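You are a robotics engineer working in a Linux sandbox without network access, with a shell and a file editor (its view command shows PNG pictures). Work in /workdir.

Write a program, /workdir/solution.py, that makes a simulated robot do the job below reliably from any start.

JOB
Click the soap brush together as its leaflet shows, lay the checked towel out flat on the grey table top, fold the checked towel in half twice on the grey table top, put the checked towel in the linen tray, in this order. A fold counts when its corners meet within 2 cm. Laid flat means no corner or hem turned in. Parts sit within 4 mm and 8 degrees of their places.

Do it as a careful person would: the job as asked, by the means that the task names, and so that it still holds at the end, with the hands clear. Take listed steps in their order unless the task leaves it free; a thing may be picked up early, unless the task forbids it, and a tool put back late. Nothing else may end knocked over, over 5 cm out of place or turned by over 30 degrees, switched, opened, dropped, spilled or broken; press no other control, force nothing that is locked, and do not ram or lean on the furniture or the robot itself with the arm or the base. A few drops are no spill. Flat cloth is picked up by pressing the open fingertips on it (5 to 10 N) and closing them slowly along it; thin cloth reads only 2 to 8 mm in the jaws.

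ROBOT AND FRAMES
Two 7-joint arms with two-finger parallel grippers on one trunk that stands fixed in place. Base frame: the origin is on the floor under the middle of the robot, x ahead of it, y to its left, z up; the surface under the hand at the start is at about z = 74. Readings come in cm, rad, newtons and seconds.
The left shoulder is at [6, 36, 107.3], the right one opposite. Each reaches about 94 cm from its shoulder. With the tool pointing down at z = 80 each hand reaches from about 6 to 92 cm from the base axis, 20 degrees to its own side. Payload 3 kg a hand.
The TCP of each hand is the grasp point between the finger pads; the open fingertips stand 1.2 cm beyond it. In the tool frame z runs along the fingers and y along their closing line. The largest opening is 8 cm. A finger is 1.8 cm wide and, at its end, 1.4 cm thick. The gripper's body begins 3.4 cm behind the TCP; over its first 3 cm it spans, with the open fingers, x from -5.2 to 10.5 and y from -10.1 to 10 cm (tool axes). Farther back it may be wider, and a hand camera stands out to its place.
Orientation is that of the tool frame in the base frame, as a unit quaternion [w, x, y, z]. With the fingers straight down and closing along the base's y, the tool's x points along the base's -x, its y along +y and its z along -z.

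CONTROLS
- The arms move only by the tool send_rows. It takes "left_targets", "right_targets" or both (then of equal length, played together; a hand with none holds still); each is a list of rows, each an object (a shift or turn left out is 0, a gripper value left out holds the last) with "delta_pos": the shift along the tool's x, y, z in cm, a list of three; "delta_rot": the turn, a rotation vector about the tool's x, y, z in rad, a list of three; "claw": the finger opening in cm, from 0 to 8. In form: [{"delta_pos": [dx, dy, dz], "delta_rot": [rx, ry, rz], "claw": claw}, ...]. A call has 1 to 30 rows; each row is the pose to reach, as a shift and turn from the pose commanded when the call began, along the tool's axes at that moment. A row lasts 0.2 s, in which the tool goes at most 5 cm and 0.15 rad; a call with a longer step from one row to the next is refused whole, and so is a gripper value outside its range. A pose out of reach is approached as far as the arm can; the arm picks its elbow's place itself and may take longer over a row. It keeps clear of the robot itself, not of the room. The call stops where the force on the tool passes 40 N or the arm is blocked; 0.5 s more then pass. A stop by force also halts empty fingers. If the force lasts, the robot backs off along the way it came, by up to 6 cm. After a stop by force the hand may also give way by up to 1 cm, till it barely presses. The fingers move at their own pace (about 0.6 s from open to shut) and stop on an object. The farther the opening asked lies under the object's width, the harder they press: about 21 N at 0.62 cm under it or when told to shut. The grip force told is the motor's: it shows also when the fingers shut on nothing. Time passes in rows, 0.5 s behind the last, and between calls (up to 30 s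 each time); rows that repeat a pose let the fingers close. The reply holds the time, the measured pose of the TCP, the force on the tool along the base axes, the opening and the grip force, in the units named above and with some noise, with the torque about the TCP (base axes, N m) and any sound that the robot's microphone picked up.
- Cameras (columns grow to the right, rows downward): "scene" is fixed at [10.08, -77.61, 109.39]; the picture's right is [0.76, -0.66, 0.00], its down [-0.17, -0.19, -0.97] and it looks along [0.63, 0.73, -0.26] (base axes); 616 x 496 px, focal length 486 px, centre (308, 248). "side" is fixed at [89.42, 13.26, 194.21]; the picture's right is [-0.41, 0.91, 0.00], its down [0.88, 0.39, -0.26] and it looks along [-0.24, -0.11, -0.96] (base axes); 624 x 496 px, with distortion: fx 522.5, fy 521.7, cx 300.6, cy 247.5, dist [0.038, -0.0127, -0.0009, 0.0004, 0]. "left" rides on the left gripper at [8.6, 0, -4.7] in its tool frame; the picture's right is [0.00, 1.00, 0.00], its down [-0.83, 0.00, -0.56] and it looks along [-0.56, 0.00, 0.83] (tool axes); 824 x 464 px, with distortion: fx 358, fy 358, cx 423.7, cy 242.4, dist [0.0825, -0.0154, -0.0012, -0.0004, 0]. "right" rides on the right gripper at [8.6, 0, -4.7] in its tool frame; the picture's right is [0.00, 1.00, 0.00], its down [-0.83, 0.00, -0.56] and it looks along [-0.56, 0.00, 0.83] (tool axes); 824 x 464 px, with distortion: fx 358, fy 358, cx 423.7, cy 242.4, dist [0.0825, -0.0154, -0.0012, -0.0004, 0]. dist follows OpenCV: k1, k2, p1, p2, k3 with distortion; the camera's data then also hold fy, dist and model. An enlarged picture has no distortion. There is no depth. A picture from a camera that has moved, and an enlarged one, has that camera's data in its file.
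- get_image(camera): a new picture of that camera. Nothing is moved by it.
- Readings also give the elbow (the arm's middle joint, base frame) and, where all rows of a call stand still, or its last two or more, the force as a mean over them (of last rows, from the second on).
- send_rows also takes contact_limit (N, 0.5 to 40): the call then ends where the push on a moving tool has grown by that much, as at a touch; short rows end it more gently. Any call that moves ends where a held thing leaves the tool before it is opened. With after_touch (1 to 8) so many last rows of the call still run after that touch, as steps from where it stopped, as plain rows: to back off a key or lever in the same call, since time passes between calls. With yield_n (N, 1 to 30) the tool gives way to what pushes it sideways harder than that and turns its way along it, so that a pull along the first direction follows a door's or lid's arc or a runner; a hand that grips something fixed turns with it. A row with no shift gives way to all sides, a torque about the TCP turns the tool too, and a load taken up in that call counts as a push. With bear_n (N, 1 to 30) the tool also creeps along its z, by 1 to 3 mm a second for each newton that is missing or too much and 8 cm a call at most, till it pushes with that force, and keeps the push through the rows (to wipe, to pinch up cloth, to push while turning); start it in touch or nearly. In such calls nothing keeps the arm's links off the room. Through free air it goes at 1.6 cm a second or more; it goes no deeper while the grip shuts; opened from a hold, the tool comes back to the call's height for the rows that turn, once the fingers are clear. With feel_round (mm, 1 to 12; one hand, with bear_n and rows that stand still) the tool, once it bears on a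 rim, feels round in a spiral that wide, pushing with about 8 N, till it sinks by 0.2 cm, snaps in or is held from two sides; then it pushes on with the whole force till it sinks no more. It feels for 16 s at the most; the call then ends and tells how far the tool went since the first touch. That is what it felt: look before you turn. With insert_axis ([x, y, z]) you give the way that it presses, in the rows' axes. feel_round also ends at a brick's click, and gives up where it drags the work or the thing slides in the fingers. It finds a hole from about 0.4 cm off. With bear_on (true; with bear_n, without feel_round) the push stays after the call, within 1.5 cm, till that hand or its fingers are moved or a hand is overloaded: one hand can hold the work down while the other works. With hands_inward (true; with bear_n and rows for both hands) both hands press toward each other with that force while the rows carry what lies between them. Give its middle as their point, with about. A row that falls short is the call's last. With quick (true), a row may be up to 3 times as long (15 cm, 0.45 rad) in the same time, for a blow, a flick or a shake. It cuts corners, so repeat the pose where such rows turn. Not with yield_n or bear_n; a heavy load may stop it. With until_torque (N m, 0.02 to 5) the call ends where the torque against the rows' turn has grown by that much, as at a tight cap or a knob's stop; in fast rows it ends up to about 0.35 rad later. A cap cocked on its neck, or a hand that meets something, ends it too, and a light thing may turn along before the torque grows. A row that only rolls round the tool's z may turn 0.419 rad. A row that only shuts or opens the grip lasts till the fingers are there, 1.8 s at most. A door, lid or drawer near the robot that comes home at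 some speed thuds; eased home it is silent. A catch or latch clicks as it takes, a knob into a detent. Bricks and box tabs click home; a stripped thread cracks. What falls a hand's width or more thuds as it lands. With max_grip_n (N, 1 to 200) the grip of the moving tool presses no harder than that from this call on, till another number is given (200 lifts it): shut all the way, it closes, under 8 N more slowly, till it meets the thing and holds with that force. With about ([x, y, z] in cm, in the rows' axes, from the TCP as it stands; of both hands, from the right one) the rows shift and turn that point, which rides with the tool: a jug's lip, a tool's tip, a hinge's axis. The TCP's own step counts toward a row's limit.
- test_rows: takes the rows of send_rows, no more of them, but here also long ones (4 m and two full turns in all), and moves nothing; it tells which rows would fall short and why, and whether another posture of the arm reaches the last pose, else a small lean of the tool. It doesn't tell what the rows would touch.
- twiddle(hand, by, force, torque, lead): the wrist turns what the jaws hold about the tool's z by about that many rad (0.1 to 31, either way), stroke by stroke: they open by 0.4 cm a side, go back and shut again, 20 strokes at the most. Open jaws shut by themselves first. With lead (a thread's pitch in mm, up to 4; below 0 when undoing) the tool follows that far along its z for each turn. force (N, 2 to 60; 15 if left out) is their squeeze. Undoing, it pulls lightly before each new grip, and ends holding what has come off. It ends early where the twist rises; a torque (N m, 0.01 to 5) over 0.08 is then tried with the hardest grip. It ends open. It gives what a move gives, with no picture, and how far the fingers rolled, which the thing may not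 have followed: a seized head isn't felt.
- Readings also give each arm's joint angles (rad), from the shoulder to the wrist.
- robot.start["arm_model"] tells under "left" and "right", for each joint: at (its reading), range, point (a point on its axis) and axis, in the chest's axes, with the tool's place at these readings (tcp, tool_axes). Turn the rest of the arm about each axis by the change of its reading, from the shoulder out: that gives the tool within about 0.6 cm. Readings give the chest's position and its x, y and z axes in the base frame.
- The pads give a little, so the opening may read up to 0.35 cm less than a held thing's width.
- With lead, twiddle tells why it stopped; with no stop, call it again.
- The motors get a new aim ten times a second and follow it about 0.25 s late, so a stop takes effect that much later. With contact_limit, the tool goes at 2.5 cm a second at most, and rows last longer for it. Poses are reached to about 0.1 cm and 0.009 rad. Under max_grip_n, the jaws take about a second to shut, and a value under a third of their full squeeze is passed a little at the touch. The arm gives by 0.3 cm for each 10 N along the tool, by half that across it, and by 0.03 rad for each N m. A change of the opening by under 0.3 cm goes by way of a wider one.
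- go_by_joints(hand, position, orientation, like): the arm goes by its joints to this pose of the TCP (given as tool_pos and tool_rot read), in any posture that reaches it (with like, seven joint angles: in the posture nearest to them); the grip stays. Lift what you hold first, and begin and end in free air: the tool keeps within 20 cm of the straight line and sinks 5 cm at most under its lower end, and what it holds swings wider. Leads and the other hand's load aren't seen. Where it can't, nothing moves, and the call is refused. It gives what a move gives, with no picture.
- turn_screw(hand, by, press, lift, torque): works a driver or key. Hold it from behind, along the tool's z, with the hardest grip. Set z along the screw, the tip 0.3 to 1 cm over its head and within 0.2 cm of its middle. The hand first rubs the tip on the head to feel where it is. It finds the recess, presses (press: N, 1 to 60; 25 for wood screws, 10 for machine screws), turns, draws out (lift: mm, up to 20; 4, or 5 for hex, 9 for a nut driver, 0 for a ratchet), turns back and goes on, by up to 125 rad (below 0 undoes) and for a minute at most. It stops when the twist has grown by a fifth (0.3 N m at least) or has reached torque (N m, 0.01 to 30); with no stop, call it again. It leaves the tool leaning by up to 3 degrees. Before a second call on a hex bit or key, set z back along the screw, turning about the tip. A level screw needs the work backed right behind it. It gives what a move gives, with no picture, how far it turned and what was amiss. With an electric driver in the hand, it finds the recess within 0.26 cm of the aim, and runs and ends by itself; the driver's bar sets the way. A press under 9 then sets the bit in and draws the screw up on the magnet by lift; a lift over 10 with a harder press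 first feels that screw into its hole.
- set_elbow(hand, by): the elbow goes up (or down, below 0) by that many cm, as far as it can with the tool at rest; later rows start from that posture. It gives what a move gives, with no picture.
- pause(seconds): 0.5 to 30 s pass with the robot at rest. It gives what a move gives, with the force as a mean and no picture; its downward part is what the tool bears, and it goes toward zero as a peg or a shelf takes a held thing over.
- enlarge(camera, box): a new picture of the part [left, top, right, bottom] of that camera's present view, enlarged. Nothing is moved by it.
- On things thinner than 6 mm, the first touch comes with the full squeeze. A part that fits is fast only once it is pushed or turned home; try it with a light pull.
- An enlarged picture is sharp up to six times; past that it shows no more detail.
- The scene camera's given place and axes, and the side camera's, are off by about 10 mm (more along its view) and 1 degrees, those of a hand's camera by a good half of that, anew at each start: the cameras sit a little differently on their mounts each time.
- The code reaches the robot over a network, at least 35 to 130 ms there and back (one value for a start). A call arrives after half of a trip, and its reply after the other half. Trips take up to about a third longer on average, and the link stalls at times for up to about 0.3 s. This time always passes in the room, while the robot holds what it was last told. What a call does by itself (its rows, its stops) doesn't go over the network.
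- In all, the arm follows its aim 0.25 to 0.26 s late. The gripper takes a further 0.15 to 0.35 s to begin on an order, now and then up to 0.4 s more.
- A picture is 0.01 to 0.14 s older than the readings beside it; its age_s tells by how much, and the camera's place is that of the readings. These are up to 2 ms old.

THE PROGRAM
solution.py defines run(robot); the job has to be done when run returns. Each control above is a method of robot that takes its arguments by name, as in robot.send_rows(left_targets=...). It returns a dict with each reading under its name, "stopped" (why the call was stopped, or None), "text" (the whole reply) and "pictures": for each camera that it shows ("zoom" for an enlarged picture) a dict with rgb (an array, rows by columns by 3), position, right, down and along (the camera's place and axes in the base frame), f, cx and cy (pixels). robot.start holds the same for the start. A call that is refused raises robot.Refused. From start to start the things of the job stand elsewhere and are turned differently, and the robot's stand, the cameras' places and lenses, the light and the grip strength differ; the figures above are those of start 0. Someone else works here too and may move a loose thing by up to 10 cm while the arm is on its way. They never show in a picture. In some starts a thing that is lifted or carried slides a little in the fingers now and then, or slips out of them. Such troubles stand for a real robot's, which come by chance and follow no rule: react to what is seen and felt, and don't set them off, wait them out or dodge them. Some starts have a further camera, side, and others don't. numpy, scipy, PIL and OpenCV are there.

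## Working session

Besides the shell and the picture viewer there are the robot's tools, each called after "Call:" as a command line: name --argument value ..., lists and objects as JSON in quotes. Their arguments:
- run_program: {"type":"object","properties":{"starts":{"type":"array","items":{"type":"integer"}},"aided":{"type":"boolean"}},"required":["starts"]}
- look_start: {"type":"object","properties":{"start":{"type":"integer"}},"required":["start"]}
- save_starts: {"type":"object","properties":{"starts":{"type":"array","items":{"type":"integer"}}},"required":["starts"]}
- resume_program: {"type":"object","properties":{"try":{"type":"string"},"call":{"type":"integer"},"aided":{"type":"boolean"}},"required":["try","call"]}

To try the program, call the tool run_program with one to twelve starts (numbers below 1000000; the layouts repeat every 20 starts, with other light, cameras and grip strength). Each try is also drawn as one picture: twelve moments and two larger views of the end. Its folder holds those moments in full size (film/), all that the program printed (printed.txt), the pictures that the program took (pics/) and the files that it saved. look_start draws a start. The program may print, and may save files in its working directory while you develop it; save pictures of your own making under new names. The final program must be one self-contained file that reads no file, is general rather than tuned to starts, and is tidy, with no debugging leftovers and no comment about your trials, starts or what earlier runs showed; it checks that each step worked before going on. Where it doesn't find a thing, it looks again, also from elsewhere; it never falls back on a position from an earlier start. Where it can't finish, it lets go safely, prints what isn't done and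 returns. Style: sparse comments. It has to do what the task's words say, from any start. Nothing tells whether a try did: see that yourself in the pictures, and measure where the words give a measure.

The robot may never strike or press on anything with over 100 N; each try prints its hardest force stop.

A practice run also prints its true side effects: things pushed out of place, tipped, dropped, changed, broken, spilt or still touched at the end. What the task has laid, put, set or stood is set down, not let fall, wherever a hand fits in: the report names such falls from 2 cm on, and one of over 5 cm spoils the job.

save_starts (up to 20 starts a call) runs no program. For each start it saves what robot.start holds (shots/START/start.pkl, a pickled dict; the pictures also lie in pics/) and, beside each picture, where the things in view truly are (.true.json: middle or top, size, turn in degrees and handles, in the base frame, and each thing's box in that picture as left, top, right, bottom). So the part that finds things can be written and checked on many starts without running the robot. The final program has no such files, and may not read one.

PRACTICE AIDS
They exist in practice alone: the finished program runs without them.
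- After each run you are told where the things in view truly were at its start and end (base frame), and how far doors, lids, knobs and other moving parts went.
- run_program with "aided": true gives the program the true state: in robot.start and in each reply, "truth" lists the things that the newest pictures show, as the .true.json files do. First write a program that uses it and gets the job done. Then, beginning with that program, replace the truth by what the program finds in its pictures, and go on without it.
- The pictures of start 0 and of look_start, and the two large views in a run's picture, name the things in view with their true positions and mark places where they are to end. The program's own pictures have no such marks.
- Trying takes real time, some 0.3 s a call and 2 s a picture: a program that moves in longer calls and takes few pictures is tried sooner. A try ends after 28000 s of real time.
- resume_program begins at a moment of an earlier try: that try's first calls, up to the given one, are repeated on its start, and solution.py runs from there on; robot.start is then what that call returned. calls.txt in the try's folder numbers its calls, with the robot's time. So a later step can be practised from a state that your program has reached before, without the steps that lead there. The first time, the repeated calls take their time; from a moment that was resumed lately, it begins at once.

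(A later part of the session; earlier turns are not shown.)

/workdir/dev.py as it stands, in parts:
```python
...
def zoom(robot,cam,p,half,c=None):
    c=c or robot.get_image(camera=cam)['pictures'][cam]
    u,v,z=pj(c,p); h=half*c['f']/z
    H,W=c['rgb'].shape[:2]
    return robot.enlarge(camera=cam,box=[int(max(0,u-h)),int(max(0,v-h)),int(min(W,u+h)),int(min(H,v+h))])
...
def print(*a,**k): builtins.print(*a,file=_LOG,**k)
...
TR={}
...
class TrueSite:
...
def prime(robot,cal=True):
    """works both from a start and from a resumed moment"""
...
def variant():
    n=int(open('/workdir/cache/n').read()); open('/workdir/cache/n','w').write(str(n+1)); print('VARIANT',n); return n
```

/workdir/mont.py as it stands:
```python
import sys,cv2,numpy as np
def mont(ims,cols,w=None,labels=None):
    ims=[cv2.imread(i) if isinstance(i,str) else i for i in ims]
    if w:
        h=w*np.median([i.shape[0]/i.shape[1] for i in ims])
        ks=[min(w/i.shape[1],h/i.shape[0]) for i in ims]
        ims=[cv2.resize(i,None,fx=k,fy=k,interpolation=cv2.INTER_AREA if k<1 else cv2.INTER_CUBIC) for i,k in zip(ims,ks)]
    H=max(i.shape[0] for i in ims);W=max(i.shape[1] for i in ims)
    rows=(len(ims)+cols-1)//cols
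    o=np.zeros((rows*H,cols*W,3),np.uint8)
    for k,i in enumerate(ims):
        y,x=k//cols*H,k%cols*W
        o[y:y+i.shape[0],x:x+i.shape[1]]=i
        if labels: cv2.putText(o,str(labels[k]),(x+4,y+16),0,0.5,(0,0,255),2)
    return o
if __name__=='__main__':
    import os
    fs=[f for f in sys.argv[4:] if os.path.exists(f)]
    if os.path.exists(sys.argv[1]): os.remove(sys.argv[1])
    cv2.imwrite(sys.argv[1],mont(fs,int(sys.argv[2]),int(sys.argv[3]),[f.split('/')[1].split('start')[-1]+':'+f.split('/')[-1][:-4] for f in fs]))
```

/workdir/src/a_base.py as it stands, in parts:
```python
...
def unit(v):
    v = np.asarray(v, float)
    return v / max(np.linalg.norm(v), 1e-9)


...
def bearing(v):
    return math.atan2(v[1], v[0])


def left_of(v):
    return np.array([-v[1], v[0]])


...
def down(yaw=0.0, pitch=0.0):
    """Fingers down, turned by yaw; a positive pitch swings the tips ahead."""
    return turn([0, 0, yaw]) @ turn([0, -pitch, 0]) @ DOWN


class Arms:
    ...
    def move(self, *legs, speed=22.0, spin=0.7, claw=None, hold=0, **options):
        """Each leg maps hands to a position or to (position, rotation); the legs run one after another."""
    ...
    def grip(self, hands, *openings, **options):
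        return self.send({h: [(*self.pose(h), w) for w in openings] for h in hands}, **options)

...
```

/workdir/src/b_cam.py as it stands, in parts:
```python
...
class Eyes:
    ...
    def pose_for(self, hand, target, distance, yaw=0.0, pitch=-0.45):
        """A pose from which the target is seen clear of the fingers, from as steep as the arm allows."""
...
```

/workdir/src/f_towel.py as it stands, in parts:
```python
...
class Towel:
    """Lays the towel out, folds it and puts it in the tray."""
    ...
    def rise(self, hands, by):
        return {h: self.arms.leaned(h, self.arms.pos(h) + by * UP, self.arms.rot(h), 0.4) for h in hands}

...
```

View /workdir/v/a.jpg

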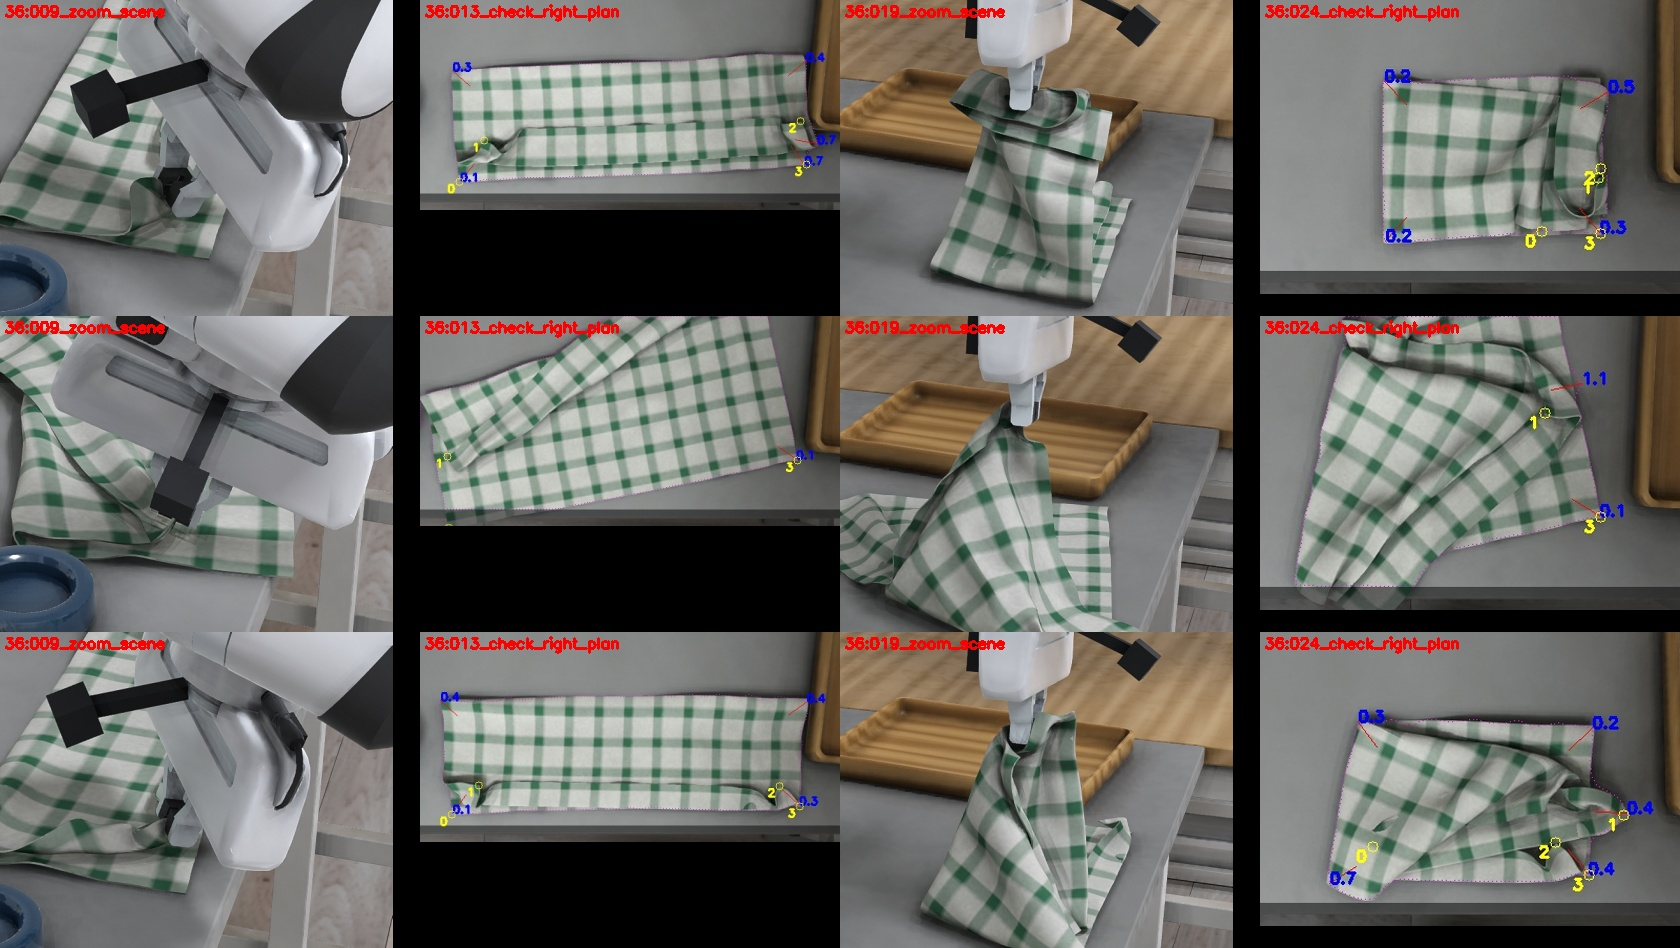

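```bash
cd /workdir && echo 0 > cache/n; cat > solution.py <<'E'
exec(open('/workdir/dev.py').read())
def tip(g,h,r): return (at(g,74+h+0.9*abs(r[2,0]))-TIP*r[:,2],r)
def pinch(A,P,op,hover=1.6,press=8):
    A.move({h:(p+9*UP,r) for h,(p,r) in P.items()},{h:(p+hover*UP,r) for h,(p,r) in P.items()},claw=dict.fromkeys(P,op))
    A.move({h:(p+0.5*UP,r) for h,(p,r) in P.items()},contact_limit=4)
    A.grip(P,op,op,0,0,bear_n=press,max_grip_n=25)
    A.move({h:A.pos(h)+0.3*UP for h in P},hold=2)
@guarded
def run(robot):
    R,A,E=prime(robot); S=TrueSite(); T=Towel(A,E,S); S.room[:]=66,7.5; S.bodies=lambda:[]
    sc=R.get_image(camera='scene')['pictures']['scene']; v=variant()
    def check(c,half,hs=HANDS,yaw=0):
        A.move(T.rise(hs,8),{'left':(np.array([35,50,115]),down()),'right':E.pose_for('right',at(c,74),40,yaw)},claw={'right':8},hold=1); T.see('right',c,half)
        return np.array(TR['checked towel']['own_corners'])[:,:2]
    C=np.array(TR['checked towel']['own_corners'])[:,:2]
    ax=unit(C[1]+C[2]-C[0]-C[3]); lf=left_of(ax); yaw=bearing(ax); m=C.mean(0)
    g={'left':(C[0]+C[1])/2-2*lf,'right':(C[2]+C[3])/2+3.0*lf}
    rot={h:down(yaw-SIDE[h]*1.571) for h in HANDS}
    pinch(A,{h:tip(g[h],0,rot[h]) for h in HANDS},5)
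    g['right']-=0.7*lf
    A.move(*({h:tip(g[h]+s*ax,z,rot[h]) for h in HANDS} for s,z in [(0,12),(-2,17),(-16,17)]),speed=15,hold=2)
    zoom(R,'scene',A.pos('left')-8*UP,14,sc)
    A.move(*({h:tip(g[h]+s*ax,z,rot[h]) for h in HANDS} for s,z in [(-14,14.5),(-8,12),(0,5),(3,1.5)]),speed=15)
    A.grip(HANDS,4)
    C=check(m-4*ax,(14,28))
    print('RES fold1',C[1]-C[0],C[2]-C[3])
    g=C.mean(0)+8*ax; op=[8,6][v%2]; r=down(yaw)
    pinch(A,{'right':tip(g,0,r)},op,3)
    A.go('right',*(tip(g+s*lf,z,r) for s,z in [(0,18),(2,24),(15,24)]),speed=15,hold=2)
    zoom(R,'scene',A.pos('right')-12*UP,16,sc)
    A.go('right',*(tip(g+s*lf,z,r) for s,z in [(13,21),(6,18),(-7,6),(-11,2)]),speed=15)
    A.grip(['right'],5)
    C=check(g-2*lf,(14,20),['right'])
    print('RES fold2',C[1]-C[0],C[2]-C[3],C[0]-C[3],C[1]-C[2])
E
```

```text
(no output)
```

Call:
resume_program --try "011_start36" --call 77 --aided true

```text
start 36: the program ran to its end; ended at 185 s after 24 calls; force stops 0; side effects: none; picture: runs/018_start36/film.png
truly, at the start (base frame, cm): brush dish middle [70.4, 36.5, 75.0], turned -102.0 degrees; bristle head middle [57.2, 30.4, 76.1], turned -48.0 degrees; brush seal middle [81.8, 43.0, 74.9], turned -111.0 degrees; soap chamber middle [70.4, 25.1, 76.2], turned 56.0 degrees; push top middle [51.4, 44.2, 74.9], turned -26.0 degrees; checked towel middle [67.7, -0.6, 75.9], its own corners [[59.9, 7.8, 74.1], [69.4, 3.6, 74.1], [71.4, 5.4, 74.1], [60.2, -8.5, 75.6]], 21% lying open; grey table top top [77.7, 5.2, 74.0], turned -90.0 degrees; linen tray top [69.7, -29.5, 74.6], turned -95.0 degrees
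truly, at the end (base frame, cm): brush dish middle [59.1, 38.6, 75.0], turned -124.0 degrees; bristle head middle [60.1, 48.2, 76.1], turned -6.0 degrees; brush seal middle [81.8, 42.9, 74.9], turned -109.0 degrees; soap chamber middle [71.9, 48.3, 76.2], turned 56.0 degrees; push top middle [51.4, 44.2, 74.9], turned -26.0 degrees; checked towel middle [62.5, 3.4, 74.5], its own corners [[55.0, 15.4, 74.3], [57.0, 15.1, 74.3], [55.3, 15.1, 74.2], [54.7, 13.9, 74.1]], 25% lying open; grey table top top [77.7, 5.2, 74.0], turned -90.0 degrees; linen tray top [69.9, -29.9, 74.6], turned -96.0 degrees; soap brush leaflet middle [95.3, 15.5, 87.3], turned -96.0 degrees
```

Call:
resume_program --try "011_start36" --call 77 --aided true

```text
start 36: the program ran to its end; ended at 188 s after 24 calls; force stops 0; side effects: none; picture: runs/019_start36/film.png
truly, at the start (base frame, cm): brush dish middle [70.4, 36.5, 75.0], turned -102.0 degrees; bristle head middle [57.2, 30.4, 76.1], turned -48.0 degrees; brush seal middle [81.8, 43.0, 74.9], turned -111.0 degrees; soap chamber middle [70.4, 25.1, 76.2], turned 56.0 degrees; push top middle [51.4, 44.2, 74.9], turned -26.0 degrees; checked towel middle [67.7, -0.6, 75.9], its own corners [[59.9, 7.8, 74.1], [69.4, 3.6, 74.1], [71.4, 5.4, 74.1], [60.2, -8.5, 75.6]], 21% lying open; grey table top top [77.7, 5.2, 74.0], turned -90.0 degrees; linen tray top [69.7, -29.5, 74.6], turned -95.0 degrees
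truly, at the end (base frame, cm): brush dish middle [59.1, 38.6, 75.0], turned -124.0 degrees; bristle head middle [60.1, 48.2, 76.1], turned -6.0 degrees; brush seal middle [81.8, 42.9, 74.9], turned -109.0 degrees; soap chamber middle [71.9, 48.3, 76.2], turned 56.0 degrees; push top middle [51.4, 44.2, 74.9], turned -26.0 degrees; checked towel middle [62.7, 5.0, 74.7], its own corners [[56.7, 16.9, 74.3], [58.6, 17.6, 74.1], [55.1, 17.4, 74.1], [53.6, 14.8, 74.2]], 28% lying open; grey table top top [77.7, 5.2, 74.0], turned -90.0 degrees; linen tray top [69.9, -29.9, 74.6], turned -96.0 degrees; soap brush leaflet middle [95.3, 15.5, 87.3], turned -96.0 degrees
```

```bash
cd /workdir && for r in 018 019; do grep -E 'RES|pinch.*w[01]|Err|reach|stopped' runs/${r}_start36/log.txt | cut -c1-160 ; done; python3 mont.py v/a.jpg 4 420 $(ls runs/01[89]_start36/d/*{zoom*.png,plan.jpg})
```

```text
7 [24|152.4] pinch l:[65.9,27.3,75.4] w0.48 g2 F[-2,-1,8] r:[66.9,-14.4,75.4] w0.34 g4 F[-1,-1,8]
8 [28|154.1] pinch l:[65.9,27.3,75.4] w0.25 g21 F[-1,0,4] r:[66.8,-14.4,75.4] w0.33 g3 F[1,0,2]
RES fold1 [ 1.4 -0.2] [0.7 0.1]
17 [60|172.9] pinch r:[63.0,6.6,75.4] w0.39 g21 F[0,-1,7]
18 [63|174.1] pinch r:[63.0,6.5,75.4] w0.39 g21 F[1,0,2]
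19 [76|177.8]  r:[62.8,19.7,99.1] w0.39 g21 F[-1,0,-2] right hand out of reach, approached as far as the arm can: row 14 (row 14: the arm is stretched; short by
RES fold2 [ 2.  -0.3] [0.6 1.2] [0.3 1.5] [1.7 0. ]
7 [25|152.3] pinch l:[65.9,27.3,75.4] w0.56 g4 F[-1,-1,8] r:[66.8,-14.4,75.4] w0.34 g3 F[0,-1,7]
8 [30|153.5] pinch l:[65.9,27.3,75.4] w0.46 g3 F[1,1,4] r:[66.8,-14.4,75.4] w0.31 g3 F[1,0,3]
RES fold1 [ 1.4 -0.2] [0.8 0.1]
17 [79|175.9] pinch r:[62.9,6.7,75.4] w0.61 g5 F[2,1,8]
18 [81|177.1] pinch r:[62.9,6.6,75.5] w0.53 g4 F[0,0,2]
19 [90|180.7]  r:[62.7,19.7,99.0] w0.26 g20 F[1,0,-1] right hand out of reach, approached as far as the arm can: row 14 (row 14: the arm is stretched; short by 
RES fold2 [1.9 0.7] [1.5 2.6] [3.1 2.1] [3.5 0.2]
```

View /workdir/v/a.jpg

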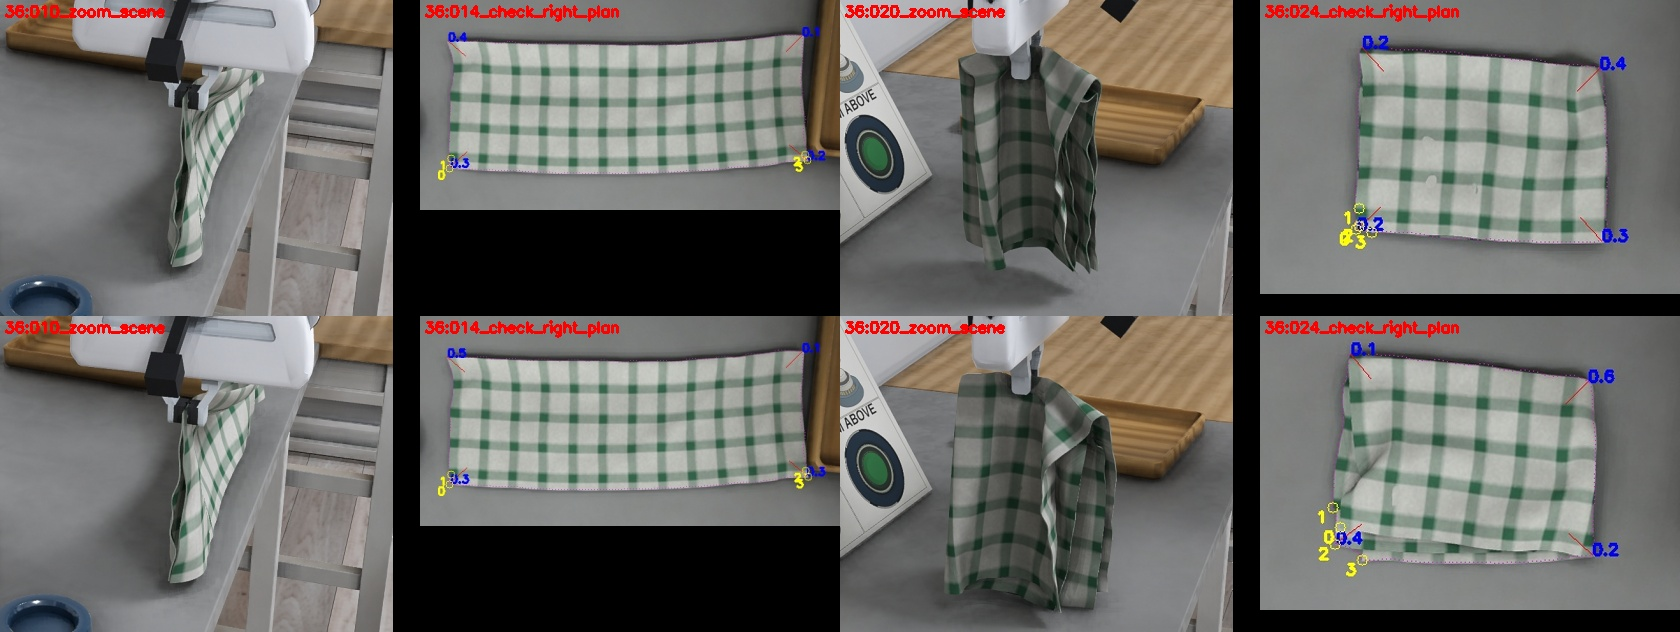

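```bash
cd /workdir && python3 - <<'E'
import pickle,json,numpy as np
s=pickle.load(open('shots/0/start.pkl','rb'))
for h in ('left','right'): print(h,np.round(s['arm_model'][h]['range'],2).tolist())
print(json.load(open('cache/leaf.json'))['16'])
E
tail -2 runs/018_start36/calls.txt
```

```text
left [[-2.86, 2.86], [-1.73, 1.73], [-2.86, 2.86], [0.1, 3.04], [-2.86, 2.86], [-0.58, 3.12], [-3.65, 2.08]]
right [[-2.86, 2.86], [-1.73, 1.73], [-2.86, 2.86], [0.1, 3.04], [-2.86, 2.86], [-0.58, 3.12], [-3.65, 2.08]]
{'soap brush leaflet': {'name': 'soap brush leaflet', 'centre': [95.3, 15.5, 87.3], 'size': [42.0, 19.3, 26.5], 'yaw': -96.0, 'tilt': 0, 'foot_top_z': [74.0, 100.5]}}
100 184.6 s send_rows
101 184.7 s enlarge
```

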